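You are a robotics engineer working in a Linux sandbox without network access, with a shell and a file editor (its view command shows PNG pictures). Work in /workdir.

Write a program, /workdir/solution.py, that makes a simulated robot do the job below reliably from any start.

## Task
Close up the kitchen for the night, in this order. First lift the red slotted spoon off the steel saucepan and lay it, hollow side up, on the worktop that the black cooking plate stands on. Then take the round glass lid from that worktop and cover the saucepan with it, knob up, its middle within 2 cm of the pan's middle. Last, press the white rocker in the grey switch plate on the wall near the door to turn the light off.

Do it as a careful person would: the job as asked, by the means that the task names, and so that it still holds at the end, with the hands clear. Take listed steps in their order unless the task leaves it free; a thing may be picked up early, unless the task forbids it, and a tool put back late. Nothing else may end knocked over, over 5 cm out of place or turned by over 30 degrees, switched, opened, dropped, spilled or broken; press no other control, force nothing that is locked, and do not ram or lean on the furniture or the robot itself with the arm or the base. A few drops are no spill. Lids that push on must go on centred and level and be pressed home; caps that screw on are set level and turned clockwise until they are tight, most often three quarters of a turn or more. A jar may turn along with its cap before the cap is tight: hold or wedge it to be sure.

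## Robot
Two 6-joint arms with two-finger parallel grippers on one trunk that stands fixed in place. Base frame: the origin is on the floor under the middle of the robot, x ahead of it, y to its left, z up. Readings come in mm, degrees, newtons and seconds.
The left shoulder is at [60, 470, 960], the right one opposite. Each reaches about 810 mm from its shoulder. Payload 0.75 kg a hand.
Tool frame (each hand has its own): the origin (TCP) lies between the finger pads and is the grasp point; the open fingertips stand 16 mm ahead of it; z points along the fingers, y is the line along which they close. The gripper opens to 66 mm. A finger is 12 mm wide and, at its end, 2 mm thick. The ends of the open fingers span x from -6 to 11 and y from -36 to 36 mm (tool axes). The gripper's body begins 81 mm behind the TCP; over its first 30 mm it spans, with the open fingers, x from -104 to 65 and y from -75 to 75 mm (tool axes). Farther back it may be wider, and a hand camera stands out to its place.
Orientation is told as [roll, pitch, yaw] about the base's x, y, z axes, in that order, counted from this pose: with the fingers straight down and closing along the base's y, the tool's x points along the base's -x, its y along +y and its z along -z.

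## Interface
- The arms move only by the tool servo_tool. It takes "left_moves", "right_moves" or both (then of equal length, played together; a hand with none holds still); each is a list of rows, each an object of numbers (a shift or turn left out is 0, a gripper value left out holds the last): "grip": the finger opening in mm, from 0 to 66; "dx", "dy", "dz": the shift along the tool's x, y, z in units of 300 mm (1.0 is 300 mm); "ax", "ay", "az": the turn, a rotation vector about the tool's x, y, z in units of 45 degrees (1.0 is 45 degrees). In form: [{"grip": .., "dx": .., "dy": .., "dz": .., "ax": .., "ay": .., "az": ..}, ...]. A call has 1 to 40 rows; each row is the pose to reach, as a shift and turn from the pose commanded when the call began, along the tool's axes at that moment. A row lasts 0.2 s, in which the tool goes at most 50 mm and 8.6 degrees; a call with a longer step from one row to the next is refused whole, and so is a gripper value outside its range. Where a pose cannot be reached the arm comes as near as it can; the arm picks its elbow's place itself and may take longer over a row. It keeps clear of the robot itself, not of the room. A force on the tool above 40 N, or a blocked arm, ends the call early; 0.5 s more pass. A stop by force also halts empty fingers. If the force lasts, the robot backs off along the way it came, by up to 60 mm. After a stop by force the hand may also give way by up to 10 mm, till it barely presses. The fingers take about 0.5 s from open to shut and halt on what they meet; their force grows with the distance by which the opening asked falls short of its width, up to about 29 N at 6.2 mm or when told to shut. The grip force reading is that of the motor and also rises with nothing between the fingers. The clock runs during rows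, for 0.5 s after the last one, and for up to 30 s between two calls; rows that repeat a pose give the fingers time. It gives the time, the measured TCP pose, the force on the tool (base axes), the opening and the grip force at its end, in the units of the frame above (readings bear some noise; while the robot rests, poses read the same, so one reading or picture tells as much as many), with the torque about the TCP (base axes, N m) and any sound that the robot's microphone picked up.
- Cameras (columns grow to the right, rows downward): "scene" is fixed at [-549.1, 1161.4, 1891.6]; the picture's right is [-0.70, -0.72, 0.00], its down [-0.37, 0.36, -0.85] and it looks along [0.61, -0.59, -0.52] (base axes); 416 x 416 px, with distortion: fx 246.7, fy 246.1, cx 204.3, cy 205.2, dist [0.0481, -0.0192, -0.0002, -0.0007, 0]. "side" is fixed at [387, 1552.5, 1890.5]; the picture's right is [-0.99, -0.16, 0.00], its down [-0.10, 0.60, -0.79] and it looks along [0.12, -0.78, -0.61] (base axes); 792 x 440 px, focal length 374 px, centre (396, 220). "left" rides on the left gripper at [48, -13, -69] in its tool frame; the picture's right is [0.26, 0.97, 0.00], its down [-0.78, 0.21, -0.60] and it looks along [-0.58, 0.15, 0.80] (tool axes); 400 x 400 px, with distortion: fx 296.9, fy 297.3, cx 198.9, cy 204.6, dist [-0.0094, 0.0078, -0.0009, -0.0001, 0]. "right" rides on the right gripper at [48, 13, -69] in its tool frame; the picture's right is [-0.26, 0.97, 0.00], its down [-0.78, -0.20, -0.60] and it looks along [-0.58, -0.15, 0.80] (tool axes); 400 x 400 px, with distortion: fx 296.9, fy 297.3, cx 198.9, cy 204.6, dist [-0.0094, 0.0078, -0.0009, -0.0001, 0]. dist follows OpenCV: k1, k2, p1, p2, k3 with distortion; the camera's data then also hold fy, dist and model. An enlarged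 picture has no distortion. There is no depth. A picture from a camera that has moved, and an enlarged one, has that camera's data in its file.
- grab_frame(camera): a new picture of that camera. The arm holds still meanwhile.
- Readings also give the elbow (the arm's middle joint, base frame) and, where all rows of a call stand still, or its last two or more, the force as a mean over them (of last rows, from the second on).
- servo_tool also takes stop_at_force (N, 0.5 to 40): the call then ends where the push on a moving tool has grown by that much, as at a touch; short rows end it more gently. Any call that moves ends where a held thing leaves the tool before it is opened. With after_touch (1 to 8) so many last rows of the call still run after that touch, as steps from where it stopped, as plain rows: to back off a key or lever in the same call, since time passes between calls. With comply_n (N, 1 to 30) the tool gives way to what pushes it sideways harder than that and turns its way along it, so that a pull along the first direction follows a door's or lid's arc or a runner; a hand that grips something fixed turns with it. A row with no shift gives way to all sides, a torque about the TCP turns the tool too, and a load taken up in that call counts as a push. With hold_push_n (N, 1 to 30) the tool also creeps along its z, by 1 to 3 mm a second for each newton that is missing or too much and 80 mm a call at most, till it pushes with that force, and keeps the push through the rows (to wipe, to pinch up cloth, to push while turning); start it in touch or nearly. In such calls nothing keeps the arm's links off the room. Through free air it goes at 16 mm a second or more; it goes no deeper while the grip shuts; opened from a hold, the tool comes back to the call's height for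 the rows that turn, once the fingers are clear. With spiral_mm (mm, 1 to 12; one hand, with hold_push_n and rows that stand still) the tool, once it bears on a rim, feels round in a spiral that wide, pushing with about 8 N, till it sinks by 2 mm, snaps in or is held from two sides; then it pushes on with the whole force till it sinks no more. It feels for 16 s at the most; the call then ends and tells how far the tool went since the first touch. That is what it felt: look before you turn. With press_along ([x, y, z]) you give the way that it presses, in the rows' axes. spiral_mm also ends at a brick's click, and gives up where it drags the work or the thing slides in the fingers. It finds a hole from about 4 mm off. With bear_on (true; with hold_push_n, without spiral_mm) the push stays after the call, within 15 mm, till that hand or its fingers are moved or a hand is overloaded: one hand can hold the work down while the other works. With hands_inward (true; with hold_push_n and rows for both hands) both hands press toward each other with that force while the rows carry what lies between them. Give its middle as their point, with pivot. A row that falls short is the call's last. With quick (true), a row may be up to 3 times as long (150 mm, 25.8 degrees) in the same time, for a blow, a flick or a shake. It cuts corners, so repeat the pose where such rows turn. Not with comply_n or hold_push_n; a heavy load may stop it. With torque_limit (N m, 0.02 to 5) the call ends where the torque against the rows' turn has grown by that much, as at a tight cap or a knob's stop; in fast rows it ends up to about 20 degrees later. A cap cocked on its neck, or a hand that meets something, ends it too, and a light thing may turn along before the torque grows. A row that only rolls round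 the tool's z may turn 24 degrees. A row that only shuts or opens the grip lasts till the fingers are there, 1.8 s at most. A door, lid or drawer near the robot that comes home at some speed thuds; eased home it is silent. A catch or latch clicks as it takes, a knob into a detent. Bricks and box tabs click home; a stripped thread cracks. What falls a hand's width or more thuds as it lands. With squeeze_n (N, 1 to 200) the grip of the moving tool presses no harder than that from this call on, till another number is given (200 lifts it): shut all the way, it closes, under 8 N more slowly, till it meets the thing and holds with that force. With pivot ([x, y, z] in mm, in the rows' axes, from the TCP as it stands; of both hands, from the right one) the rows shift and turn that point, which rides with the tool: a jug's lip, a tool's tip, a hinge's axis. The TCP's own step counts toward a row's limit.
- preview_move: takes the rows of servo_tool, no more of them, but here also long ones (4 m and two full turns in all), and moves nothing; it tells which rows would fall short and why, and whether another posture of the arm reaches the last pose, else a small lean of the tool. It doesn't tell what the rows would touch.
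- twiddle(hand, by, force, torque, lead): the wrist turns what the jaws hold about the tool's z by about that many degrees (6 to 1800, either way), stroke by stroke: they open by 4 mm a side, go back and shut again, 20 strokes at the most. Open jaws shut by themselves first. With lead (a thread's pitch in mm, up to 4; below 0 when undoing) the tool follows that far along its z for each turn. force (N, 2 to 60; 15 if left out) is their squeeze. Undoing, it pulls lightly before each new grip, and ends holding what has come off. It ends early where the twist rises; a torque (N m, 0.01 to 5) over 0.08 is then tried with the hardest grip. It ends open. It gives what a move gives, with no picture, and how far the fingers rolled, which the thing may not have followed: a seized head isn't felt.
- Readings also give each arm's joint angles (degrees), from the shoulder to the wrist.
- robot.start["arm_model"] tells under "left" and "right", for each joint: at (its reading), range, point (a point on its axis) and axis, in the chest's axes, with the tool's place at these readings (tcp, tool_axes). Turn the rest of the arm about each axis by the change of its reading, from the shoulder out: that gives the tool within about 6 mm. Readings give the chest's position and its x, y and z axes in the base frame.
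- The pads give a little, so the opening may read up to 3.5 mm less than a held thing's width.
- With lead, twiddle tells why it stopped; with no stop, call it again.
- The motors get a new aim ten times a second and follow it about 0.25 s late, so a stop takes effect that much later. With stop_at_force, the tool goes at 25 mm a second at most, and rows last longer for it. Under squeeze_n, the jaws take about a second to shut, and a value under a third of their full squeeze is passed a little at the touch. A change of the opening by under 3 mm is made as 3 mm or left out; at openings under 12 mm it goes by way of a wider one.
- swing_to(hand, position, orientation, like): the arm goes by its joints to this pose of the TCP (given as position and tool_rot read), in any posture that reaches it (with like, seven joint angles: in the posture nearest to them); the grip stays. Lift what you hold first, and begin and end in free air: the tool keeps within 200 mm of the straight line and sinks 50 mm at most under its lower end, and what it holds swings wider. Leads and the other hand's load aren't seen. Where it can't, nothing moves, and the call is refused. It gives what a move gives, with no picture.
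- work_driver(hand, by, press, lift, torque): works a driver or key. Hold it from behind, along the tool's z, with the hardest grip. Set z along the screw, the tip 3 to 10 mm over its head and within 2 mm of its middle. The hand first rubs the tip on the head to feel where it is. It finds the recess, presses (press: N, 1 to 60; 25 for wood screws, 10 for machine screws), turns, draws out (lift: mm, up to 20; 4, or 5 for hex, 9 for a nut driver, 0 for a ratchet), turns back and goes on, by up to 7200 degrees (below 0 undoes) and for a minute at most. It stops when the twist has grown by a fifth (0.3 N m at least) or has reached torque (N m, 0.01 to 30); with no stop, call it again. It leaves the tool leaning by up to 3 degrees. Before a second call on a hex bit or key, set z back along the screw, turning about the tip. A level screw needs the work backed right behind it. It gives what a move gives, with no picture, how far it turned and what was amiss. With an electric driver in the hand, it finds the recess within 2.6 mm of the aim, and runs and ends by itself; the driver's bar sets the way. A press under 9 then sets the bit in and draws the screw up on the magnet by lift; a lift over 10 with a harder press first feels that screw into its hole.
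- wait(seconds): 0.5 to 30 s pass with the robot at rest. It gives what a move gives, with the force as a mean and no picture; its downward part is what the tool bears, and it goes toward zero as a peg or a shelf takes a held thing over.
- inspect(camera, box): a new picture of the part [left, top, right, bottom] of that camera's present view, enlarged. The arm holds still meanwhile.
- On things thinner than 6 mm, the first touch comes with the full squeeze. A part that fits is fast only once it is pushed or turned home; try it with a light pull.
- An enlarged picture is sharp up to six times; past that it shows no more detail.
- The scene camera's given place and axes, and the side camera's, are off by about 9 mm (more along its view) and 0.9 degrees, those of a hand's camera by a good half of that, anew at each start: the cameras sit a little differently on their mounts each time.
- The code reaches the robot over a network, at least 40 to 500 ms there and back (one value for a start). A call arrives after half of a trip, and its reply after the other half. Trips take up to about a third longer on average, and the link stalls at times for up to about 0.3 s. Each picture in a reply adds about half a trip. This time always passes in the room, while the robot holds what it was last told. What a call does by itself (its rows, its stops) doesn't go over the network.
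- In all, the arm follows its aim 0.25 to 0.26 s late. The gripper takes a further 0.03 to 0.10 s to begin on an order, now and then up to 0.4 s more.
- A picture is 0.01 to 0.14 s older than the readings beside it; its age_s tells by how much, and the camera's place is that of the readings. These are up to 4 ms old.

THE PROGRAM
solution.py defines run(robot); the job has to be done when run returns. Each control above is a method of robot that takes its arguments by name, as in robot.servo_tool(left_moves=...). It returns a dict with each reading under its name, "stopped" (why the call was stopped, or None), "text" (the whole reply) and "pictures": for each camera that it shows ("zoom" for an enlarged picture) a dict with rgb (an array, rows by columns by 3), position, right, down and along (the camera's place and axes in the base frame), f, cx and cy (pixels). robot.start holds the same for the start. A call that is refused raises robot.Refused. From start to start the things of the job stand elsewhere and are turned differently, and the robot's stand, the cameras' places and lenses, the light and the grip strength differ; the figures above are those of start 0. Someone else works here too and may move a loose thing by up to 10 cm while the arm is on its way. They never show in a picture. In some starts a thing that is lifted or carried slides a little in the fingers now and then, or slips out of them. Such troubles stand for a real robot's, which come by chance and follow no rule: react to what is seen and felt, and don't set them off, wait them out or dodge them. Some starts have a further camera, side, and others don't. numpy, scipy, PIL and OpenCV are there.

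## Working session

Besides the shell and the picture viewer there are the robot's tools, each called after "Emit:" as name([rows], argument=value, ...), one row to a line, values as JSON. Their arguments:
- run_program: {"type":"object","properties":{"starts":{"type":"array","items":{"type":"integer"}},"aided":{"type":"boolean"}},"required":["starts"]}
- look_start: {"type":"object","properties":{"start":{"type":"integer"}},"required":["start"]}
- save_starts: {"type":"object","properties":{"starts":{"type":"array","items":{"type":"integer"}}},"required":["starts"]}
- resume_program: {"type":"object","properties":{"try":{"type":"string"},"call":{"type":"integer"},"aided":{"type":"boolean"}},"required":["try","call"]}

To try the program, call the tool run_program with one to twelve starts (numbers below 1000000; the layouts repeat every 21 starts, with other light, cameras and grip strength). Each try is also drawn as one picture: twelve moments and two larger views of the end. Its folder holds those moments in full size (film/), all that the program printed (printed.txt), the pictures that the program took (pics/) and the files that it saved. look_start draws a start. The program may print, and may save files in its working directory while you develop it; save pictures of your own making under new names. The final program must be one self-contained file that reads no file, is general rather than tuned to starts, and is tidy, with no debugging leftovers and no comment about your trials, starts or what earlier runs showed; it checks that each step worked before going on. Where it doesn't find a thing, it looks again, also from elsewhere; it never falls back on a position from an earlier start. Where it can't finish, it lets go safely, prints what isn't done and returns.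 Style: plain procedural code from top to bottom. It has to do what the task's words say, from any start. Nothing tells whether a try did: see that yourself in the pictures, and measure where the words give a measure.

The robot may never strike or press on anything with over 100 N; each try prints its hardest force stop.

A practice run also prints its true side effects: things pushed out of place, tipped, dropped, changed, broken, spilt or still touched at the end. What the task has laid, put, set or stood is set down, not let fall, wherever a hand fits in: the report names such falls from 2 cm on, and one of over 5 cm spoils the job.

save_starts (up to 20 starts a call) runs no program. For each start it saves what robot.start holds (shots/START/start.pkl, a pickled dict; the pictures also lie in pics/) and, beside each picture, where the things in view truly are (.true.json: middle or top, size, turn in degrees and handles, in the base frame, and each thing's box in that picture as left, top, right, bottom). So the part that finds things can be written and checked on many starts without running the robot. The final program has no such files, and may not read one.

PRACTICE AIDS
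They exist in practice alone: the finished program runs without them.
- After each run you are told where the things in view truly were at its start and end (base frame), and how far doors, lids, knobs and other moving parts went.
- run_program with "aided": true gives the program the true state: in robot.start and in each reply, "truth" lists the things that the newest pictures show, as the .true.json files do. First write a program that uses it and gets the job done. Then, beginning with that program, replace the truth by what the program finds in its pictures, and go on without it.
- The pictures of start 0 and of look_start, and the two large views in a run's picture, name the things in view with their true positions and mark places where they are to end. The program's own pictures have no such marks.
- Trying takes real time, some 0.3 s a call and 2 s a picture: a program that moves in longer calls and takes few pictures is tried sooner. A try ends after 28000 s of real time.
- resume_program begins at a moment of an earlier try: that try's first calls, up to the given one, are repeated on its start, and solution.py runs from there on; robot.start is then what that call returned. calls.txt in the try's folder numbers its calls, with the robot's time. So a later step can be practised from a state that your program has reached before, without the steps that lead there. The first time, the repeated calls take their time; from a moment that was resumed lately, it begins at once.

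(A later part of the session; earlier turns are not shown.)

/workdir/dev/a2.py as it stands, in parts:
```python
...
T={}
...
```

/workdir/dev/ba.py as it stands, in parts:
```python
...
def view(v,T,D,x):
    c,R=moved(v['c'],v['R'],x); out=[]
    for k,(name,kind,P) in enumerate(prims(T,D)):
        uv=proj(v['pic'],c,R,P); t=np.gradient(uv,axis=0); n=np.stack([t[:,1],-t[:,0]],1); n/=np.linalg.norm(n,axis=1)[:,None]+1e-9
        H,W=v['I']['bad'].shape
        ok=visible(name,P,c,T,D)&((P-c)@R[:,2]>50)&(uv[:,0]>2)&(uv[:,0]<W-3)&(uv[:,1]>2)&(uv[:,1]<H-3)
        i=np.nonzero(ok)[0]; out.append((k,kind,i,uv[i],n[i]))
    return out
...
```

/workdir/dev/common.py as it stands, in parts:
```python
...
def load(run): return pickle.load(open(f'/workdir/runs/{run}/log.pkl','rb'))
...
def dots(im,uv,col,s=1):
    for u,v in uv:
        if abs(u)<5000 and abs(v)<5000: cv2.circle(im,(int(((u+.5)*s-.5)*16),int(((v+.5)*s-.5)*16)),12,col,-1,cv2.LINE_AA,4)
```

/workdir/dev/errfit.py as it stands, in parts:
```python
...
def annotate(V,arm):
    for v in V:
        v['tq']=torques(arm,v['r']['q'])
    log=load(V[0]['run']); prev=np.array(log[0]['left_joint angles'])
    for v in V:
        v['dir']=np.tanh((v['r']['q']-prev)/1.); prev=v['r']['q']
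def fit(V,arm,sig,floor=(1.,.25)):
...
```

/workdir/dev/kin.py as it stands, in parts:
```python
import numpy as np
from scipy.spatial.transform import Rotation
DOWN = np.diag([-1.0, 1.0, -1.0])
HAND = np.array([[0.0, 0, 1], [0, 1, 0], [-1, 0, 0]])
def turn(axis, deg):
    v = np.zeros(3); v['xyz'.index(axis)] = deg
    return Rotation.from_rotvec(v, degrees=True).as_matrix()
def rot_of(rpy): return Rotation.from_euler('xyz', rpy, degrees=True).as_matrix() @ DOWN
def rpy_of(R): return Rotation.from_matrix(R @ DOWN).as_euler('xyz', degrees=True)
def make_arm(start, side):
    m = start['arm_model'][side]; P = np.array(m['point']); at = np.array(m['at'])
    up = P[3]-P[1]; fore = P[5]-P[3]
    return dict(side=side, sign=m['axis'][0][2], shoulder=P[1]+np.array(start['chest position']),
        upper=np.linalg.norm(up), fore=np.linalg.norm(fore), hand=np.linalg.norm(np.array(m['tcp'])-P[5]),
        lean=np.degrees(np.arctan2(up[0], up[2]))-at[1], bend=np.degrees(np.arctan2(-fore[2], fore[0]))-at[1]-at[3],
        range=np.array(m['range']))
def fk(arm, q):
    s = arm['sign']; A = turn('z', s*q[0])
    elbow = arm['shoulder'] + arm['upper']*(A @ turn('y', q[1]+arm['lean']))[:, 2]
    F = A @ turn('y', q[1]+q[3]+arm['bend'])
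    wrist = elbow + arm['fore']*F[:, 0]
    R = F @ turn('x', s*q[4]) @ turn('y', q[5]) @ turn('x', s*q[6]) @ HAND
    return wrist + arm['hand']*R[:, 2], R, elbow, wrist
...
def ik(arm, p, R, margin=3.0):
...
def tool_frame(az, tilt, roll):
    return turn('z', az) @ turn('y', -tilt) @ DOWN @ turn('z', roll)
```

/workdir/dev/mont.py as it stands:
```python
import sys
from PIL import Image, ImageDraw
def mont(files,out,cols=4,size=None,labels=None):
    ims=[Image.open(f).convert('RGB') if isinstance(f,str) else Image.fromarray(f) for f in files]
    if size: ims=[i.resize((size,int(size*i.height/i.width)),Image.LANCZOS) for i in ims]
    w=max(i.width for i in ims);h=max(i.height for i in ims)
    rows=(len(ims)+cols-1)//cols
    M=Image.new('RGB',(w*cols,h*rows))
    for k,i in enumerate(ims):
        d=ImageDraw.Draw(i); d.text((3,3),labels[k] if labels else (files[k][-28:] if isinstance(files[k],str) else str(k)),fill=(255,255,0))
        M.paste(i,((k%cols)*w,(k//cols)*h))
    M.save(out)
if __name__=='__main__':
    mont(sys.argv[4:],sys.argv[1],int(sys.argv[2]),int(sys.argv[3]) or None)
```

```bash
cd /workdir; python3 - <<'E'
import sys; sys.path.insert(0,'dev')
from common import *
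np.set_printoptions(precision=1)
for run in ('011_start17','011_start2'):
  L=load(run); arm=make_arm(L[0],'right'); k=0
  for l in L:
    if l['tag']=='send':
        k+=1
        if run=='011_start17' and k>10: break
        print(l['time'],np.array(l['right_joint angles']),l['cmd'],np.array(l['right_position'])-fk(arm,l['cmd'])[0],np.array(l['right_ft_force']),l['stopped'] or '',[x for x in l['text'].split('\n') if not x.startswith(('left','right','chest','time','stopped'))])
E
```

```text
2.6 [  0.7 -72.6   0.   96.6  -0.7  99.    0.1] [  0.  -72.6   0.   96.8   0.   98.7  -0.2] [-0.9 -2.1  0.2] [-2.6 -3.1  9.7]  []
6.2 [-87.8 -72.5   0.   96.9  -0.7  99.6   1.1] [-90.2 -71.2   0.   96.9   0.2  99.5  -0.3] [-2.1  6.8  0.2] [ 0.2  2.3 -6.1]  []
9.2 [-55.9 -62.5   0.  112.4 -21.8  74.4  19.7] [-81.2 -61.2   0.  113.6   0.9  68.6  -1.4] [-6.3 10.   5.2] [-2.4  4.3  3.3]  []
12.3 [-54.2 -55.2   0.   97.6   8.8  84.3  -8.1] [-71.8 -53.7   0.   97.7  22.7  86.8 -21.1] [-6.1  8.3  2.3] [ -2.1   1.1 -12.5]  []
17.0 [-105.6  -75.8    0.   127.4   -6.5   54.9    6.1] [-111.1  -75.5    0.   128.5   -0.2   52.4    0.2] [-1.2  6.2  1.2] [-1.5 -0.2  8.4]  []
21.5 [-17.1 -44.4   0.   75.7 -45.3 122.8  36.1] [-106.8  -39.8    0.    72.    13.9  111.9  -13. ] [-9.8  9.9 -5.1] [ -1.6   1.3 -16.5]  []
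26.1 [-73.6 -47.    0.   81.7  37.8 124.  -39.7] [-86.9 -45.9   0.   97.9  59.2  81.9 -49.1] [-70.  132.3 -45.5] [-0.4 -2.1  6.4]  []
30.6 [ -0.1 -71.3   0.  108.2 -74.6 102.5   1.2] [-94.7 -53.2   0.  128.4   6.3  20.   -5.9] [-54.2  95.8  40.1] [0.4 1.8 9.5]  []
47.4 [ -11.4  -71.5    0.    81.  -148.3   38.7   -1.3] [-176.3  -46.3    0.   131.7   21.4  -23.2   -9.4] [ -2.  -14.6 256.4] [  3.3  -1.  -12.1]  []
50.8 [ -22.1  -79.4    0.    75.7 -160.9   65.2   66.6] [-246.3  -25.8    0.   162.6  169.7   48.1   -7.1] [-311.2 -162.5  406.1] [ 1.6 -1.4  1.6]  []
2.4 [  0.1 -73.1   0.   96.9  -0.1  98.8   0. ] [  0.  -72.6   0.   96.8   0.   98.7   0. ] [-2.  -0.3 -0.6] [-2.9  1.9 11. ]  []
5.7 [-87.9 -72.2   0.   96.3  -0.9  99.8   1.5] [-90.2 -71.2   0.   95.9   0.1  99.5   0. ] [-2.8  4.8 -2.4] [ -0.2  -1.6 -16.2]  []
7.2 [-109.9  -73.9    0.   110.    -1.2   85.1    1.6] [-112.3  -74.2    0.   110.5    0.2   84.    -0.2] [-1.   2.3 -1.1] [-1.4  1.4 10. ]  []
8.8 [-95.3 -66.8   0.   95.5  -0.4 100.3   0.6] [-97.8 -65.8   0.   94.8   1.4 100.2  -1.8] [-3.4  4.5 -3.2] [  1.4   0.2 -15.6]  []
11.2 [-120.   -86.1    0.   119.5    0.8   78.5   -1. ] [-124.4  -88.6    0.   122.4    1.8   75.4   -2.4] [1.7 1.4 5.3] [-0.8  2.1  9.5]  []
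13.4 [-105.1  -46.7    0.    65.1   -2.8  123.6    3.3] [-112.5  -48.7    0.    68.    -0.2  120.9    0.2] [-2.1  1.4  3.9] [  2.4  -1.8 -17.8]  []
15.2 [-102.4  -58.5    0.    97.2   -4.7   96.5    5.3] [-114.4  -61.     0.   100.2    1.    92.9   -1.4] [ 1.8 -0.3  4.5] [ 3.2 -1.  10.9]  []
16.6 [-115.6  -68.5    0.   112.5    2.5   75.7   -3.3] [-122.   -70.6    0.   115.2    5.7   72.4   -6.7] [3.7 0.  2.4] [-0.1  0.2  9.3]  []
24.2 [-107.1  -66.5    0.   113.    -4.    72.7    3.6] [-117.4  -67.4    0.   115.3    2.6   69.4   -3.1] [5.9 3.6 3.7] [3.3 4.8 4.5]  []
25.1 [-104.1  -65.7    0.   113.3   -5.2   72.2    5.2] [-116.4  -66.2    0.   115.5    3.2   68.9   -3.4] [6.3 4.5 3.7] [2.9 4.8 4.4]  []
27.6 [-99.1 -64.1   0.  113.4  -9.8  71.3   9.2] [-122.3  -62.1    0.   115.5    8.4   64.8   -8.6] [17.  18.2  1.7] [-0.4 -0.1 -5.4] stopped in row 9 (right hand): the force on the tool changed by as much as was asked; the commanded pose now lies on the row's line, as far along as the tool got []
29.0 [-122.1  -70.     0.   115.2    8.3   72.6   -8.3] [-122.3  -70.2    0.   115.1    8.4   73.2   -8.6] [-1.  -1.7  0.9] [-2.8 -0.9  3.7]  []
29.9 [-120.5  -69.9    0.   112.7    6.7   76.1   -6.6] [-120.3  -69.     0.   112.     6.6   76.6   -6.7] [ 0.8  2.2 -1.4] [  3.6  -0.2 -14.2]  []
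30.9 [-110.6  -67.8    0.   111.8    0.4   72.7   -0.5] [-109.8  -67.2    0.   111.4   -0.1   72.6   -0.1] [ 0.5  2.7 -1.4] [ 3.7  2.4 -7.8]  []
34.9 [-90.8 -71.2   0.   97.3   0.   98.6  -0.4] [-90.4 -71.1   0.   96.3   0.1  99.7  -0.1] [-0.6 -4.6 -1.7] [ 1.6 -5.2 -7.1]  []
```

```bash
cd /workdir; cat > dev/t4.py <<'E'
from common import *
np.set_printoptions(precision=0)
st=pickle.load(open('/workdir/shots/0/start.pkl','rb')); arm=make_arm(st,'right')
HB=np.array([[0,0,-25,16],[0,20,-60,25],[0,-20,-60,25],[0,50,-100,30],[0,-50,-100,30],[35,0,-100,32],[48,13,-75,18],[-78,0,-100,30],[-85,0,-135,32],[0,0,-150,40],[0,0,-200,45]],float)
for sx in (0,50,100):
  for sy in (-635,-685,-735):
    res=[]
    for az in range(-140,-39,5):
      for tilt in range(50,131,10):
        R=tool_frame(az,tilt,0); ok=True; qs=[]
        for back in (0,40,90):
            tip=np.array([sx,sy,1227.])+back*(np.array([0,.5,0])-.5*R[:,2]); p=tip-16*R[:,2]
            c=[q for q in ik(arm,p,R,4) if abs(q[0])<120 and q[5]>20 and abs(q[4])<130]
            if qs: c=[q for q in c if abs(q-qs[-1]).max()<45]
            if not c: ok=False; break
            qs.append(min(c,key=lambda q:abs(q[0])))
        if not ok: continue
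        m=1e9; rr=[]
        for q in qs:
            p,R,e,w=fk(arm,q); r=(w-arm['shoulder'])[:2]@[np.cos(np.radians(q[0])),np.sin(np.radians(q[0]))]; rr.append(r)
            m=min(m,((p+HB[:,:3]@R.T)[:,1]-HB[:,3]-(sy-8)).min()*4,e[1]-45-sy,abs(r),(126-q[5])*6)
        res.append((m,az,tilt,np.array(rr),qs[0],qs[-1]))
    for sg in (1,-1):
        c=[r for r in res if np.sign(r[3][0])==sg]
        if c: print(sx,sy,*max(c,key=lambda r:min(r[0],70)-.3*abs(r[1]+90)-.1*abs(r[2]-60)))
E
cd dev; python3 t4.py
```

```text
0 -635 10.51949365605124 -110 50 [ 11. -25. -68.] [-109.  -57.    0.  107.   -1.   80.    1.] [-97. -63.   0.  98. -10.  96.   7.]
0 -635 70.75295255589205 -90 70 [ -71.  -97. -138.] [-32. -77.   0. 121. -53.  84.  36.] [-64. -83.   0. 113. -24.  82.  13.]
0 -685 18.932956125998473 -105 70 [ 21. -19. -67.] [-111.  -63.    0.  123.    8.   50.   -7.] [-93. -74.   0. 118. -12.  67.   9.]
0 -685 78.79248160243252 -85 70 [ -79.  -83. -110.] [ 10. -78.   0. 121. -79. 108.  45.] [-42. -80.   0. 115. -40.  83.  23.]
0 -735 77.93055125881875 -125 60 [122.  97.  78.] [-67. -42.   0. 110. -49.  76.  54.] [-27. -48.   0. 107. -67. 111.  66.]
0 -735 71.0892306855551 -80 80 [-112. -102. -110.] [  30.  -88.    0.  127. -100.  110.   38.] [-17. -87.   0. 125. -62.  82.  34.]
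50 -635 69.54992372144457 -75 70 [ -70.  -96. -138.] [-26. -77.   0. 121. -46.  79.  32.] [-58. -83.   0. 113. -16.  81.   9.]
50 -685 16.365078348092695 -95 50 [ 51.  16. -30.] [-85. -51.   0. 106.  -8.  75.   8.] [-104.  -59.    0.   99.    7.   90.   -6.]
50 -685 83.09099131197685 -70 70 [ -83.  -87. -111.] [ 17. -79.   0. 120. -74. 103.  43.] [-33. -80.   0. 115. -35.  81.  21.]
50 -735 63.58123927630797 -110 60 [105.  80.  68.] [-59. -45.   0. 111. -45.  73.  48.] [ -7. -49.   0. 108. -69. 115.  67.]
50 -735 51.00612976624825 -60 90 [-142. -134. -140.] [ 34. -98.   0. 131. -93.  92.  33.] [ -2. -98.   0. 132. -62.  73.  29.]
100 -635 6.238110035699093 -75 50 [  6. -30. -74.] [-116.  -58.    0.  107.   30.   89.  -30.] [-81. -64.   0.  98.   5.  96.  -3.]
100 -635 76.2664978588987 -55 70 [ -76.  -94. -129.] [ -1. -78.   0. 121. -50.  83.  34.] [-39. -82.   0. 114. -16.  79.   9.]
100 -685 19.414127258353147 -80 50 [ 54.  19. -27.] [-78. -51.   0. 106.  -2.  74.   2.] [-101.  -58.    0.   99.   16.   91.  -14.]
100 -685 54.82442105023223 -65 90 [-55. -62. -96.] [ 21. -85.   0. 138. -88.  87.  53.] [-43. -92.   0. 135. -29.  50.  19.]
100 -735 74.3390144379832 -100 60 [109.  87.  79.] [-48. -44.   0. 111. -45.  73.  49.] [  2. -47.   0. 107. -68. 114.  68.]
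100 -735 2.7955507666276844 -50 90 [-140. -129. -129.] [ 45. -98.   0. 132. -94.  93.  33.] [  9. -97.   0. 133. -64.  72.  32.]
```

```bash
cd /workdir; python3 - <<'E'
import sys; sys.path.insert(0,'dev')
from common import *
L=load('011_start2')
z=[list(l['pictures'].values())[0]['rgb'] for l in L if l['tag'] in('sw','press','fingers')]
mont([z[k] for k in (2,3,4,6,8,10,11,12)],'/tmp/m.png',4,400)
E
```

```text
(no output)
```

View /tmp/m.png

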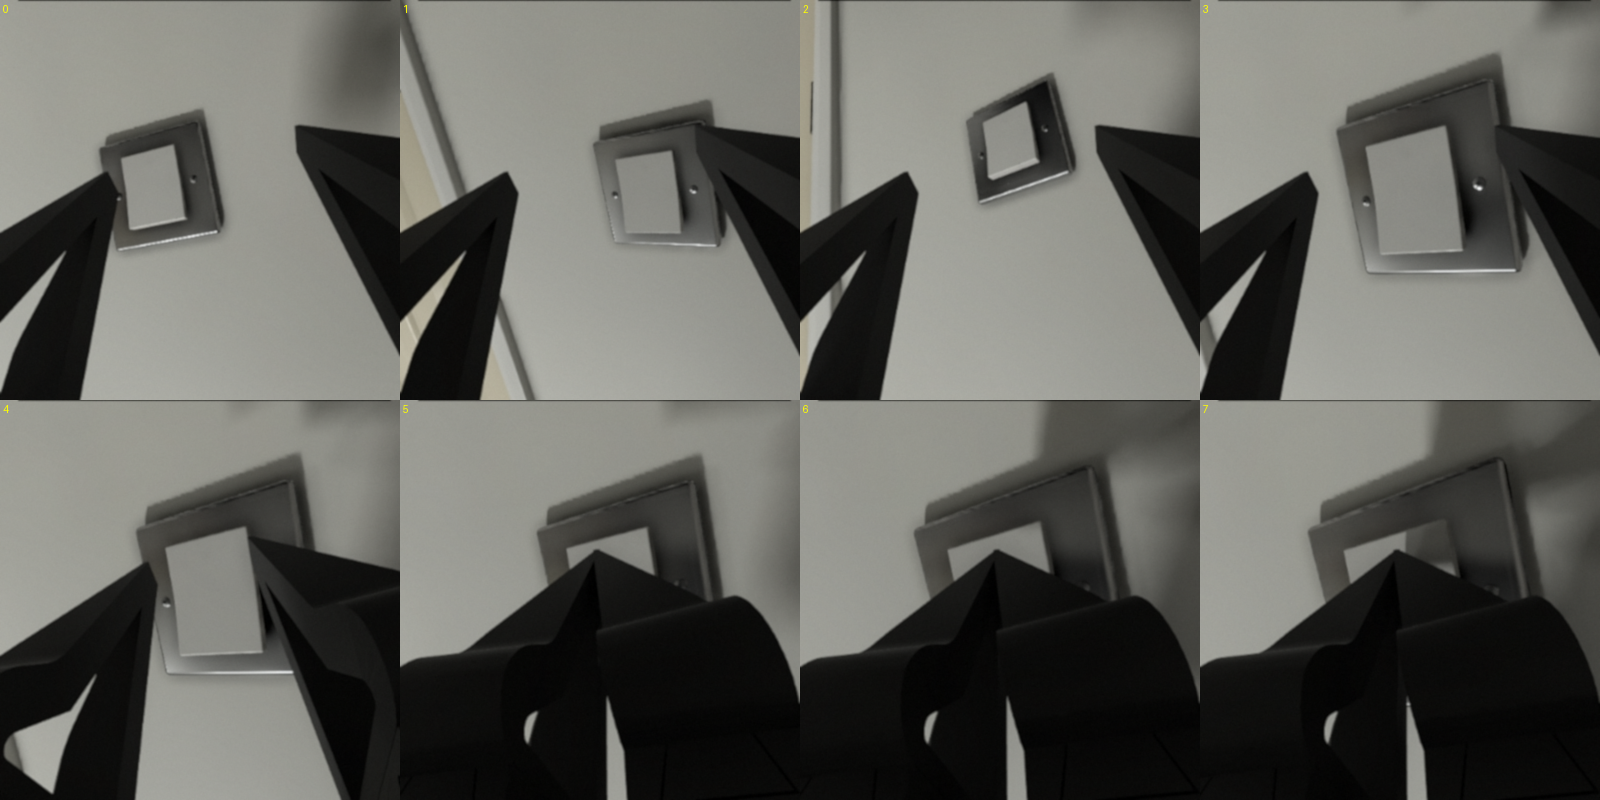

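```bash
cd /workdir; python3 - <<'E'
import sys; sys.path.insert(0,'dev')
from common import *
L=load('005_start2')
F=[l for l in L if l['tag']=='fingers']
g=lambda im:(255*(im/255.)**.55).astype(np.uint8)
z=[g(l['pictures']['left']['rgb']) for l in F[:4]]; print([l['width'] for l in F])
L=load('011_start2'); F=[l for l in L if l['tag'] in('sw','fingers')]
z+=[g(F[k]['pictures']['right']['rgb'][:,::-1].copy()) for k in (0,7,8,9)]
mont(z,'/tmp/m.png',4,400)
E
```

```text
[66.1, 49.9, 35.1, 20.0, 8.1, 66.1]
```

View /tmp/m.png

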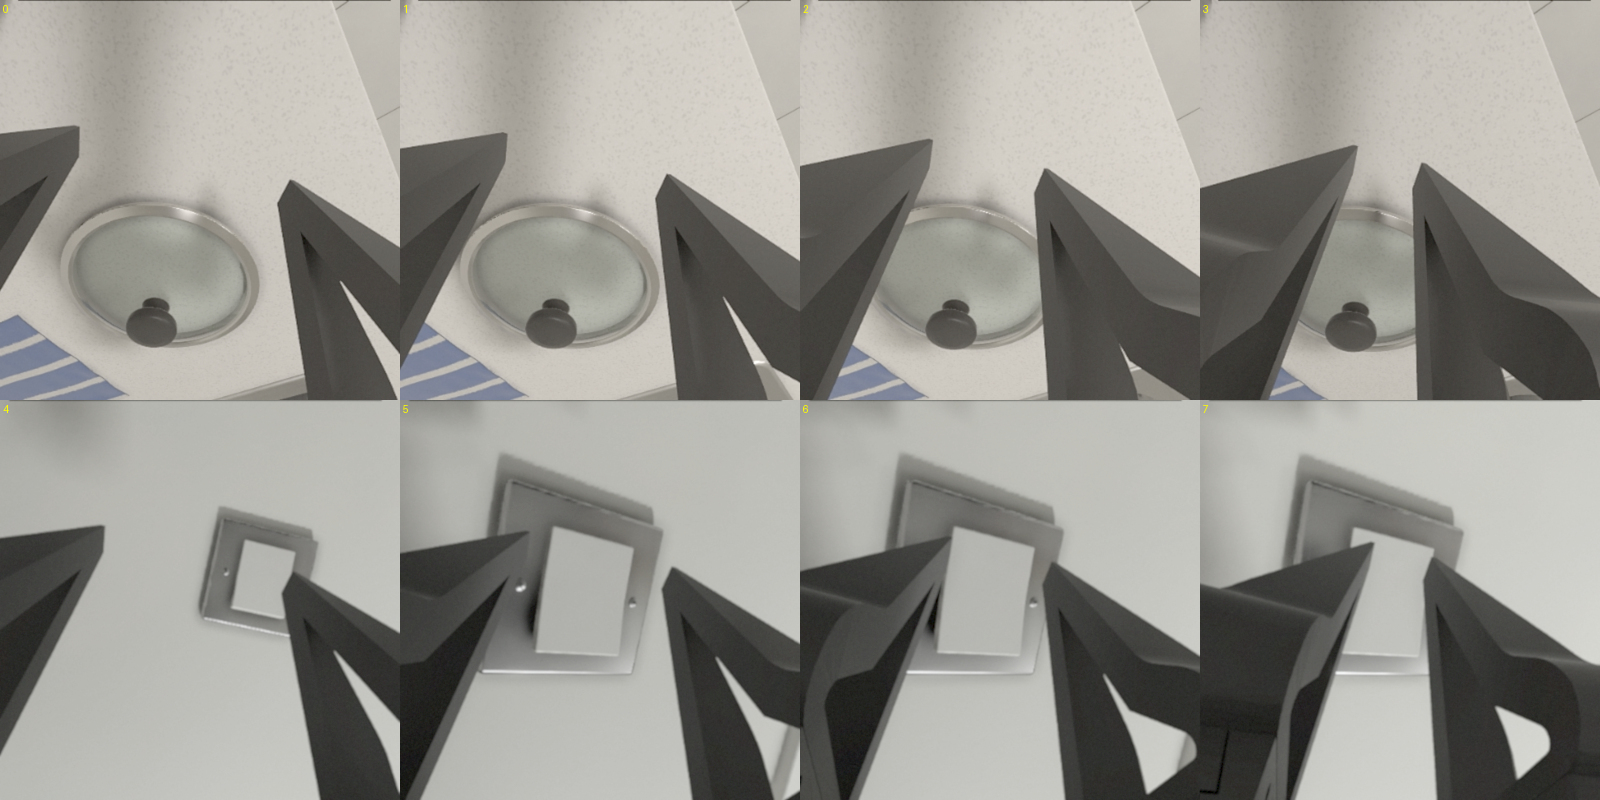

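```bash
cd /workdir; python3 - <<'E'
s=open('dev/kin.py').read()
s=s.replace("""    v = np.zeros(3); v['xyz'.index(axis)] = deg
    return Rotation.from_rotvec(v, degrees=True).as_matrix()
""","""    i, j = [(1, 2), (2, 0), (0, 1)]['xyz'.index(axis)]
    R = np.eye(3)
    R[i, i] = R[j, j] = math.cos(math.radians(deg))
    R[j, i] = math.sin(math.radians(deg))
    R[i, j] = -R[j, i]
    return R
def spin(vector):
    return cv2.Rodrigues(np.radians(np.array(vector, float)))[0]
def unit(deg):
    return turn('z', deg)[:, 0]
""").replace("import numpy as np\n","import math\nimport cv2\nimport numpy as np\nfrom scipy.optimize import least_squares\n")
s=s.replace("HAND = np.array","UP = np.array([0.0, 0.0, 1.0])\nHAND = np.array")
open('dev/kin.py','w').write(s)
E
cat > dev/core.py <<'E'
def make_view(arm, picture):
    K = np.array([[picture['f'], 0, picture['cx']], [0, picture.get('fy', picture['f']), picture['cy']], [0, 0, 1.0]])
    size = picture['rgb'].shape[1::-1]
    maps = cv2.initUndistortRectifyMap(K, np.array(picture.get('dist', np.zeros(5)), float), None, K, size, cv2.CV_32FC1)
    rgb = cv2.remap(picture['rgb'].astype(np.float32), *maps, cv2.INTER_LINEAR, borderMode=cv2.BORDER_REPLICATE)
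    rgb = cv2.GaussianBlur(rgb, (0, 0), 0.7)
    red = (rgb[..., 0] - rgb[..., 1]) / (rgb[..., 0] + rgb[..., 1] + 40)
    U, _, V = np.linalg.svd(np.array([picture['right'], picture['down'], picture['along']], float).T)
    p, R = fk(arm, arm['q'])[:2]
    return dict(arm=arm, q=arm['q'].copy(), width=arm['width'], K=K, size=size, rgb=rgb, grey=np.log(rgb.mean(2) + 25),
                red=2 * (red - np.median(red)), eye=R.T @ (picture['position'] - p), axes=R.T @ U @ V)
def hand_of(view):
    return fk(view['arm'], view['q'] + view['arm']['off'])[:2]
def camera_of(view):
    p, R = hand_of(view)
    mount = view['arm']['mount']
    return p + R @ (view['eye'] + mount[:3]), R @ spin(mount[3:]) @ view['axes']
def project(view, camera, points):
    d = (points - camera[0]) @ camera[1]
    depth = np.maximum(d[..., 2:], 1.0)
    return d[..., :2] / depth * np.diag(view['K'])[:2] + view['K'][:2, 2], d[..., 2]
def sample(image, uv):
    uv = np.clip(uv, -9, 9999).astype(np.float32)
    return cv2.remap(image, uv[..., 0], uv[..., 1], cv2.INTER_LINEAR, borderMode=cv2.BORDER_REPLICATE)
def hull_of(view, camera, cloud):
    uv, depth = project(view, camera, cloud)
    front = np.flatnonzero(depth > 12)
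    if len(front) < 3:
        return front[:0], uv[:0], depth[:0]
    order = front[cv2.convexHull(uv[front].astype(np.float32), returnPoints=False)[:, 0]]
    return order, uv[order], depth[order]
def cover(view, camera, cloud, grow=0):
    mask = np.zeros(view['grey'].shape, np.uint8)
    uv = hull_of(view, camera, cloud)[1]
    if len(uv):
        cv2.fillConvexPoly(mask, np.round(uv).astype(np.int32), 1)
    return cv2.dilate(mask, np.ones((2 * grow + 1,) * 2, np.uint8)) > 0
def outline(view, camera, cloud, gap=5.0):
    """Points on the silhouette of a convex part: weights on the cloud, pixels and outward normals."""
    order, uv, depth = hull_of(view, camera, cloud)
    if len(order) < 3:
        return np.zeros((0, 3)), np.zeros((0, 2)), np.zeros((0, 2))
    side = np.roll(uv, -1, 0) - uv
    length = np.linalg.norm(side, axis=1) + 1e-9
    ends = np.cumsum(length)
    at = np.arange(gap / 2, ends[-1], gap)
    k = np.searchsorted(ends, at)
    nxt = (k + 1) % len(order)
    t = (at - ends[k] + length[k]) / length[k]
    pixels = uv[k] + side[k] * t[:, None]
    t = t * depth[k] / (t * depth[k] + (1 - t) * depth[nxt])
    points = cloud[order[k]] + (cloud[order[nxt]] - cloud[order[k]]) * t[:, None]
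    normals = side[k][:, ::-1] * [1, -1] / length[k][:, None]
    inside = ((pixels > 4) & (pixels < np.array(view['size']) - 5)).all(1)
    return points[inside], pixels[inside], normals[inside]
def find_edges(image, uv, normals, reach, sign):
    """For each point the best edge along its normal: the distance to it, and its strength."""
    t = np.arange(-reach - 1.5, reach + 1.6, 0.5)
    spots = uv[:, None] + t[None, :, None] * normals[:, None]
    aside = (normals[:, ::-1] * [1, -1])[:, None]
    profile = sum(sample(image, spots + k * aside) for k in (-1.5, 0, 1.5)) / 3
    slope = (profile[:, 4:] - profile[:, :-4]) / 2
    slope = slope * sign if sign else abs(slope)
    a, b, c = slope[:, :-2], slope[:, 1:-1], slope[:, 2:]
    t = t[3:-3]
    worth = np.where((b >= a) & (b > c) & (b > 0), np.sqrt(abs(b)) * np.exp(-0.5 * (t / reach) ** 2), 0)
    pick = (np.arange(len(uv)), worth.argmax(1))
    a, b, c = a[pick], b[pick], c[pick]
    shift = t[pick[1]] + 0.25 * np.clip((a - c) / np.minimum(a - 2 * b + c, -1e-9), -1, 1)
    return shift, np.where(worth[pick] > 0, b, 0)
E
cat > dev/vcommon.py <<'E'
from common import *
exec(open('/workdir/dev/core.py').read())
def arm_of(start,side):
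    a=make_arm(start,side); a.update(off=np.zeros(7),mount=np.zeros(6),q=np.array(start[side+'_joint angles']),width=start[side+'_gripper_width']); return a
def show(view,sets,s=2,gamma=.7):
    im=cv2.resize((255*(np.clip(view['rgb'],0,255)/255)**gamma).astype(np.uint8),None,fx=s,fy=s,interpolation=cv2.INTER_CUBIC)
    for uv,col in sets: dots(im,uv,col,s)
    return im
E
cat > dev/fing.py <<'E'
from vcommon import *
V=[]
L=load('005_start2'); a=arm_of(L[0],'left'); q=[l for l in L if l['tag']=='swing'][2]['left_joint angles']
for l in [l for l in L if l['tag']=='fingers'][:4]: a['q']=np.array(q); a['width']=l['width']; V.append(make_view(a,l['pictures']['left']))
L=load('011_start2'); b=arm_of(L[0],'right')
for k,l in enumerate([l for l in L if l['tag'] in('sw','fingers')]):
    if k in(0,1,7,8,9): b['q']=l['q']; b['width']=l['width']; V.append(make_view(b,l['pictures']['right']))
arms=[a,b]; b['mount'][:3]=[0,5,0]
for run in ('008_start17','007_start0','007_start1','007_start3','007_start4','007_start5','007_start6','007_start8'):
    L=load(run); c=arm_of(L[0],'left'); arms.append(c); ls=[l for l in L if l['tag'] in('pic','over') and l['width']>60]
    for l in (ls[1:3] if run[2]=='8' else ls[3:5]): c['q']=l['q']; c['width']=l['width']; V.append(make_view(c,l['pictures']['left']))
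print(V[0]['eye'],V[0]['axes'].T.round(4))
P0=np.array([5.,12,1.5,14,14,18,0,0]); 
def cloud(P,w,sg):
    a,zt,th,b,c,d,x0,e=P
    return np.array([[x0+s*x,sg*(w/2+e+y),z] for s in(1,-1) for x,y,z in((a,0,zt),(a,th,zt),(b,0,-45),(c,d,-45))])
def cam(v): m=v['arm']['mount']; return v['eye']+m[:3],spin(m[3:])@v['axes']
def obs(v,P,reach):
    out=[]
    for sg in (1,-1):
        C=cloud(P,v['width'],sg); pts,uv,n=outline(v,cam(v),C,4); k=pts[:,2]>-22; pts,uv,n=pts[k],uv[k],n[k]
        d,g=find_edges(v['grey'],uv,n,reach,1); k=g>.08
        # barycentric weights on the two nearest vertices
        W=[]
        for p in pts[k]:
            best=None
            for i in range(8):
                for j in range(i):
                    e=C[j]-C[i]; t=np.clip((p-C[i])@e/(e@e+1e-9),0,1); r=np.linalg.norm(C[i]+t*e-p)
                    if best is None or r<best[0]: best=(r,i,j,t)
            w=np.zeros(8); w[best[1]]=1-best[3]; w[best[2]]=best[3]; W.append(w)
        out.append((v,sg,np.array(W).reshape(-1,8),n[k],(uv+n*d[:,None])[k]))
    return out
P=P0.copy()
for reach in (25,25,15,10,6,4,3,3):
    O=sum([obs(v,P,reach) for v in V],[])
    def res(x):
        for i,a in enumerate(arms): a['mount']=x[8+6*i:14+6*i]
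        r=[((project(v,cam(v),W@cloud(x[:8],v['width'],sg))[0]-e)*n).sum(1) for v,sg,W,n,e in O]; r=np.concatenate(r)
        res.med=np.median(abs(r)); s=reach/4
        return np.r_[np.sign(r)*s*np.sqrt(np.log1p((r/s)**2))/2,(x[:8]-P0)/[5,5,1,8,8,8,.3,1],x[8:]/np.tile([3,3,3,.35,.35,.35],len(arms))]
    x=least_squares(res,np.r_[P,np.concatenate([a['mount'] for a in arms])],method='lm').x; res(x); P=x[:8]; print(reach,P,res.med)
print(x[8:].reshape(-1,6))
mont([show(v,[(outline(v,cam(v),cloud(P,v['width'],sg))[1],(0,255,0)) for sg in(1,-1)],1) for v in [V[k] for k in (0,3,4,8,9,11,13,15)]],'/tmp/m.png',4)
E
cd dev; python3 fing.py
```

```text
[ 47.71 -12.51 -67.53] [[ 0.26  0.97 -0.  ]
 [-0.78  0.21 -0.59]
 [-0.57  0.15  0.81]]
25 [ 5.31 28.33  2.19 17.95 21.73 15.23 -0.01  1.25] 1.9427575115344013
25 [ 4.76 23.09  2.58 15.38 21.39 20.47 -0.19  2.17] 1.3445040047475068
15 [ 4.87 21.42  1.51 15.61 19.27 26.27 -0.17  2.06] 1.0779244404852573
10 [ 5.01 19.31  1.46 15.38 17.87 28.32 -0.08  1.79] 0.9913246729783433
6 [ 4.97 18.46  1.5  15.32 18.86 25.71 -0.04  1.48] 0.8285579102328655
4 [ 4.94 17.95  1.66 15.25 18.58 26.21  0.    1.2 ] 0.7415036625571552
3 [ 4.93 17.46  1.61 15.14 18.34 26.33  0.03  0.99] 0.6681872460573047
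3 [ 4.94 18.95  1.62 15.43 18.76 26.77  0.05  1.  ] 0.6487790492792951
[[-0.59  4.68  1.23  0.43 -0.11 -0.51]
 [ 2.52 -0.8  -6.82 -0.47  0.02 -0.2 ]
 [ 2.89  2.56 -0.67 -0.2   0.06  0.13]
 [ 2.09 -4.36 -3.83  0.59 -0.02 -0.18]
 [-2.24 -3.4  -2.41  0.3  -0.12  0.03]
 [-4.95  1.8   7.94  0.22  0.08 -0.15]
 [ 3.83  0.69 -5.13  0.11  0.19  0.39]
 [-2.72  0.45  2.12  0.46 -0.18 -0.06]
 [-1.67  3.42 -1.82  0.38  0.05 -0.14]
 [-4.14 -0.68  6.24  0.5  -0.05 -0.17]]
```

View /tmp/m.png

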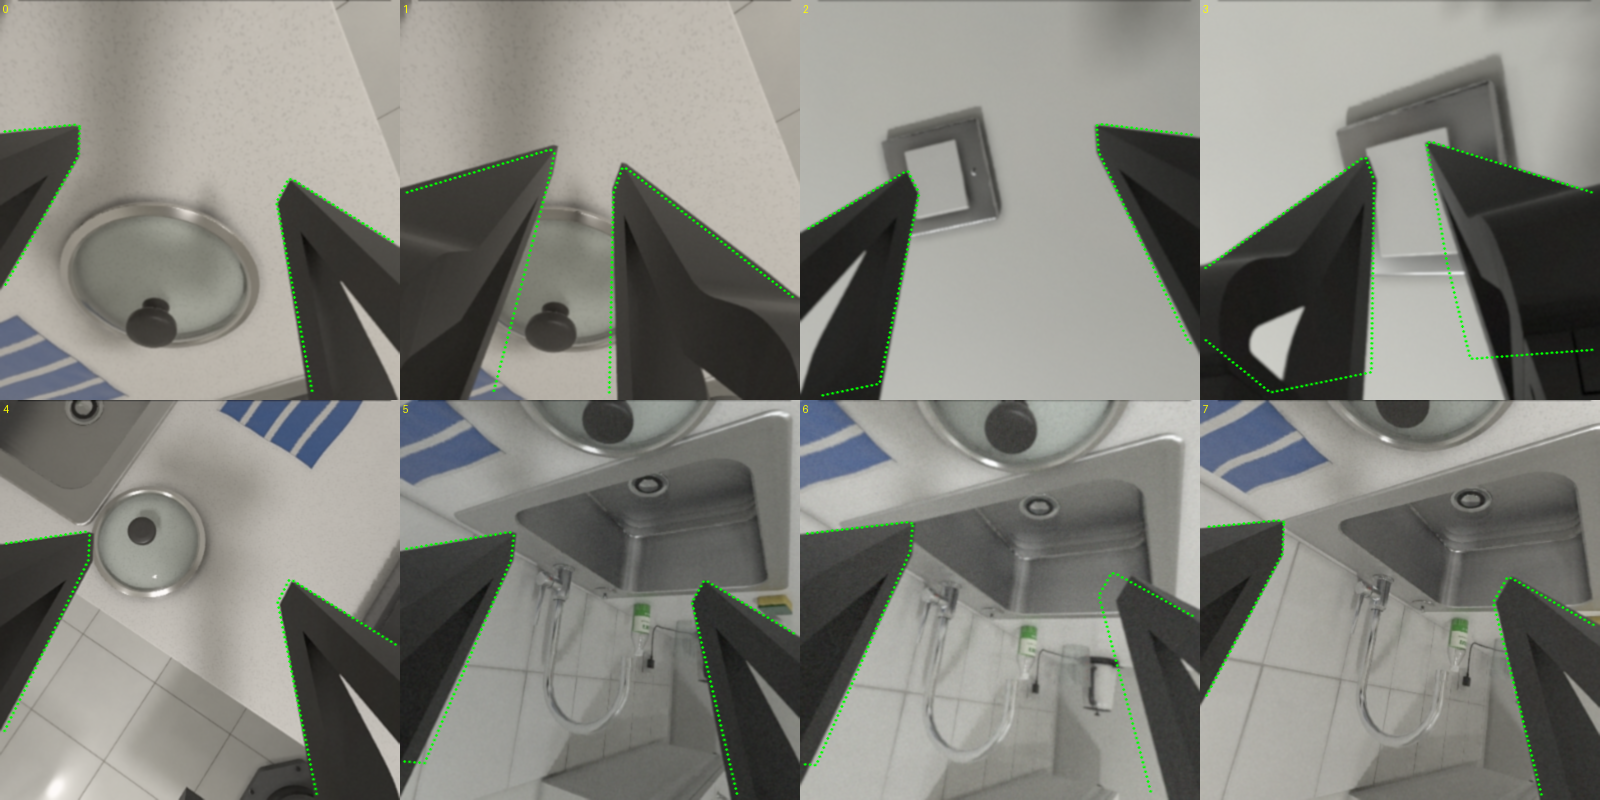

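```bash
cd /workdir; python3 - <<'E'
s=open('dev/core.py').read()
a=s.index("    U, _, V = np.linalg.svd"); b=s.index("def project")
s=s[:a]+'''    R = axes_of(picture) @ arm['axes'].T
    found = ik(arm, picture['position'] - R @ arm['eye'], R, -5)
    q = min(found, key=lambda q: abs(q - arm['q']).max()) if found else arm['q'].copy()
    return dict(arm=arm, q=q, width=arm['width'], K=K, size=size, rgb=rgb, grey=np.log(rgb.mean(2) + 25), red=2 * (red - np.median(red)))
def axes_of(picture):
    U, _, V = np.linalg.svd(np.array([picture['right'], picture['down'], picture['along']], float).T)
    return U @ V
def hand_of(view):
    return fk(view['arm'], view['q'] + view['arm']['off'])[:2]
def camera_of(view):
    p, R = hand_of(view)
    arm = view['arm']
    return p + R @ (arm['eye'] + arm['mount'][:3]), R @ spin(arm['mount'][3:]) @ arm['axes']
'''+s[b:]
open('dev/core.py','w').write(s)
s=open('dev/vcommon.py').read()
s=s.replace("; return a\n","\n    R=rot_of(start[side+'_tool_rot']); pic=start['pictures'][side]; a['eye']=R.T@(pic['position']-np.array(start[side+'_position'])); a['axes']=R.T@axes_of(pic); return a\n")
open('dev/vcommon.py','w').write(s)
s=open('dev/fing.py').read()
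s=s.replace("print(V[0]['eye'],V[0]['axes'].T.round(4))","print([a['eye'] for a in arms])")
s=s.replace("P0=np.array([5.,12,1.5,14,14,18,0,0]); ","P0=np.array([5.,14,1.5,15,18,26,0,3]); ")
s=s.replace("sg*(w/2+e+y),z] for s in(1,-1) for x,y,z in((a,0,zt),(a,th,zt),(b,0,-45)","sg*(w/2+x0+y),z] for s in(1,-1) for x,y,z in((a,0,zt),(a,th,zt),(b,e,-45)").replace("[[x0+s*x","[[s*x")
s=s.replace("v['eye']+m[:3],spin(m[3:])@v['axes']","v['arm']['eye']+m[:3],spin(m[3:])@v['arm']['axes']").replace("[5,5,1,8,8,8,.3,1]","[5,5,1,8,8,8,1,5]")
s=s.replace("P=P0.copy()\n","""P=P0.copy()
for a in arms:
    vs=[v for v in V if v['arm'] is a and v['width']>60]; a['mount'][:]=0; c,R=cam(vs[0])
    parts=[outline(vs[0],(c,R),cloud(P,66,sg)) for sg in(1,-1)]; pts=np.vstack([p[0] for p in parts]); n=np.vstack([p[2] for p in parts]); k=pts[:,2]>-22
    G=np.stack(np.meshgrid(*[np.arange(-12,13,1.5)]*3),-1).reshape(-1,3)
    uv=project(vs[0],(c,R),pts[k][None]-G[:,None])[0]; dark=cv2.GaussianBlur(np.mean([v['grey'] for v in vs],0),(0,0),2)
    sc=(sample(dark,uv+4*n[k])-sample(dark,uv-4*n[k])).mean(1); a['mount'][:3]=G[sc.argmax()]
""").replace("(25,25,15,10,6,4,3,3)","(12,10,8,6,4,3,3,3,3,3)")
s=s.replace("print(x[8:].reshape(-1,6))","print(x[8:].reshape(-1,6),x[8:].reshape(-1,6).mean(0))")
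open('dev/fing.py','w').write(s)
E
cd dev; python3 fing.py; python3 - <<'E'
from vcommon import *
import errfit
V=pickle.load(open('ba.pkl','rb'))
for run in ('004_start0','004_start2'):
    W=[v for v in V if v['run']==run]; arm=make_arm(load(run)[0],'left'); errfit.annotate(W,arm)
    th=errfit.fit(W,arm,np.array(errfit.BASE+[1e-4,.3,.5,3,3,10]+[1e-4]*12))[0]; print(run,th[:18])
E
grep -n "def model" -A14 errfit.py; grep -n BASE errfit.py | head -2
```

```text
[array([ 48.1 , -12.22, -68.66]), array([ 48.03,  11.91, -69.49]), array([ 47.1 , -13.1 , -68.89]), array([ 48.88, -12.6 , -68.57]), array([ 47.23, -12.22, -69.09]), array([ 47.62, -13.38, -69.04]), array([ 48.38, -12.  , -68.86]), array([ 47.8 , -13.3 , -68.69]), array([ 47.44, -11.98, -68.55]), array([ 48.45, -13.03, -68.58])]
12 [ 4.78 16.62  1.87 23.94 17.68 27.99  0.21  5.07] 0.17992093614196134
10 [ 4.9  17.02  1.84 24.25 18.22 26.96  0.41  4.85] 0.17551299368212742
8 [ 4.92 16.77  1.78 24.16 18.   27.18  0.39  4.8 ] 0.16048308417821305
6 [ 4.95 16.7   1.78 24.12 17.89 27.33  0.37  4.78] 0.15234139491288423
4 [ 4.95 16.71  1.79 24.1  17.88 27.32  0.37  4.76] 0.14908649816946973
3 [ 4.95 16.73  1.79 24.13 17.86 27.35  0.38  4.76] 0.14457402357077812
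3 [ 4.95 16.74  1.79 24.14 17.87 27.35  0.38  4.76] 0.14497525495461658
3 [ 4.95 16.76  1.78 24.14 17.87 27.34  0.38  4.76] 0.14516458583739575
3 [ 4.95 16.74  1.8  24.14 17.87 27.34  0.37  4.76] 0.14293961860028548
3 [ 4.95 16.74  1.79 24.14 17.86 27.35  0.38  4.76] 0.1444457921620034
[[-1.31  4.64  2.56  0.61 -0.07 -0.44]
 [ 1.03  0.58 -6.44 -0.05  0.02 -0.06]
 [ 1.97  2.37 -1.56  0.36  0.13 -0.11]
 [ 1.23 -4.1  -5.33  0.33 -0.34 -0.24]
 [-5.97 -5.73  6.21  0.29 -0.13  0.25]
 [-5.68  1.95  8.93 -0.26 -0.36 -0.01]
 [ 2.72  0.26 -5.43 -0.01  0.13  0.22]
 [-4.73 -0.99 -6.54  0.09 -0.43 -0.58]
 [-2.56  1.94 -1.18  0.17 -0.16 -0.37]
 [-5.82  0.41  7.13 -0.17 -0.27  0.48]] [-1.91  0.13 -0.17  0.14 -0.15 -0.09]
004_start0 [ 2.06  2.57 -0.99 -4.84  0.99  0.69  5.8  -3.51 -4.38 -0.23 -0.72  0.04  0.   -0.22 -0.   -1.07 -0.56  6.9 ]
004_start2 [-1.25  0.15  1.36  3.   -0.24 -3.31  1.89  5.94  5.73  0.32 -0.48  0.05  0.   -0.   -0.33 -0.16 -0.17  0.73]
10:def model(v,arm,th):
11-    q=np.array(v['r']['q'],float); p0,R0,_,_=fk(arm,q); t=v['tq']; d=np.zeros(7)
12-    d[IDX]=th[:6]+th[12:18]*t[IDX]+th[18:24]*np.tanh(t[IDX]/np.array([1,.2,.1,.03,.03,.01]))+th[24:30]*v['dir'][IDX]
13-    p,R,_,_=fk(arm,q+d); cl=R0.T@(v['c']-p0); Rl=R0.T@v['R']
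14-    c=p+R@(cl+th[6:9]); Rc=R@Rotation.from_rotvec(th[9:12],degrees=True).as_matrix()@Rl
15-    return np.r_[c-v['c'],Rotation.from_matrix(Rc@v['R'].T).as_rotvec(degrees=True)]
16-def annotate(V,arm):
17-    for v in V:
18-        v['tq']=torques(arm,v['r']['q'])
19-    log=load(V[0]['run']); prev=np.array(log[0]['left_joint angles'])
20-    for v in V:
21-        v['dir']=np.tanh((v['r']['q']-prev)/1.); prev=v['r']['q']
22-def fit(V,arm,sig,floor=(1.,.25)):
23-    Ls=[]
24-    for v in V:
33:BASE=[1,1,1,3,3,3]+[5]*3+[.5]*3
38:    for name,sig in (('off',BASE+[1e-4]*18),('off+flex',BASE+[1e-4,.3,.5,3,3,10]+[1e-4]*12),('all',BASE+[1e-4,.3,.5,3,3,10]+[1e-4,.5,.5,1,1,1]+[1]*6)):
```

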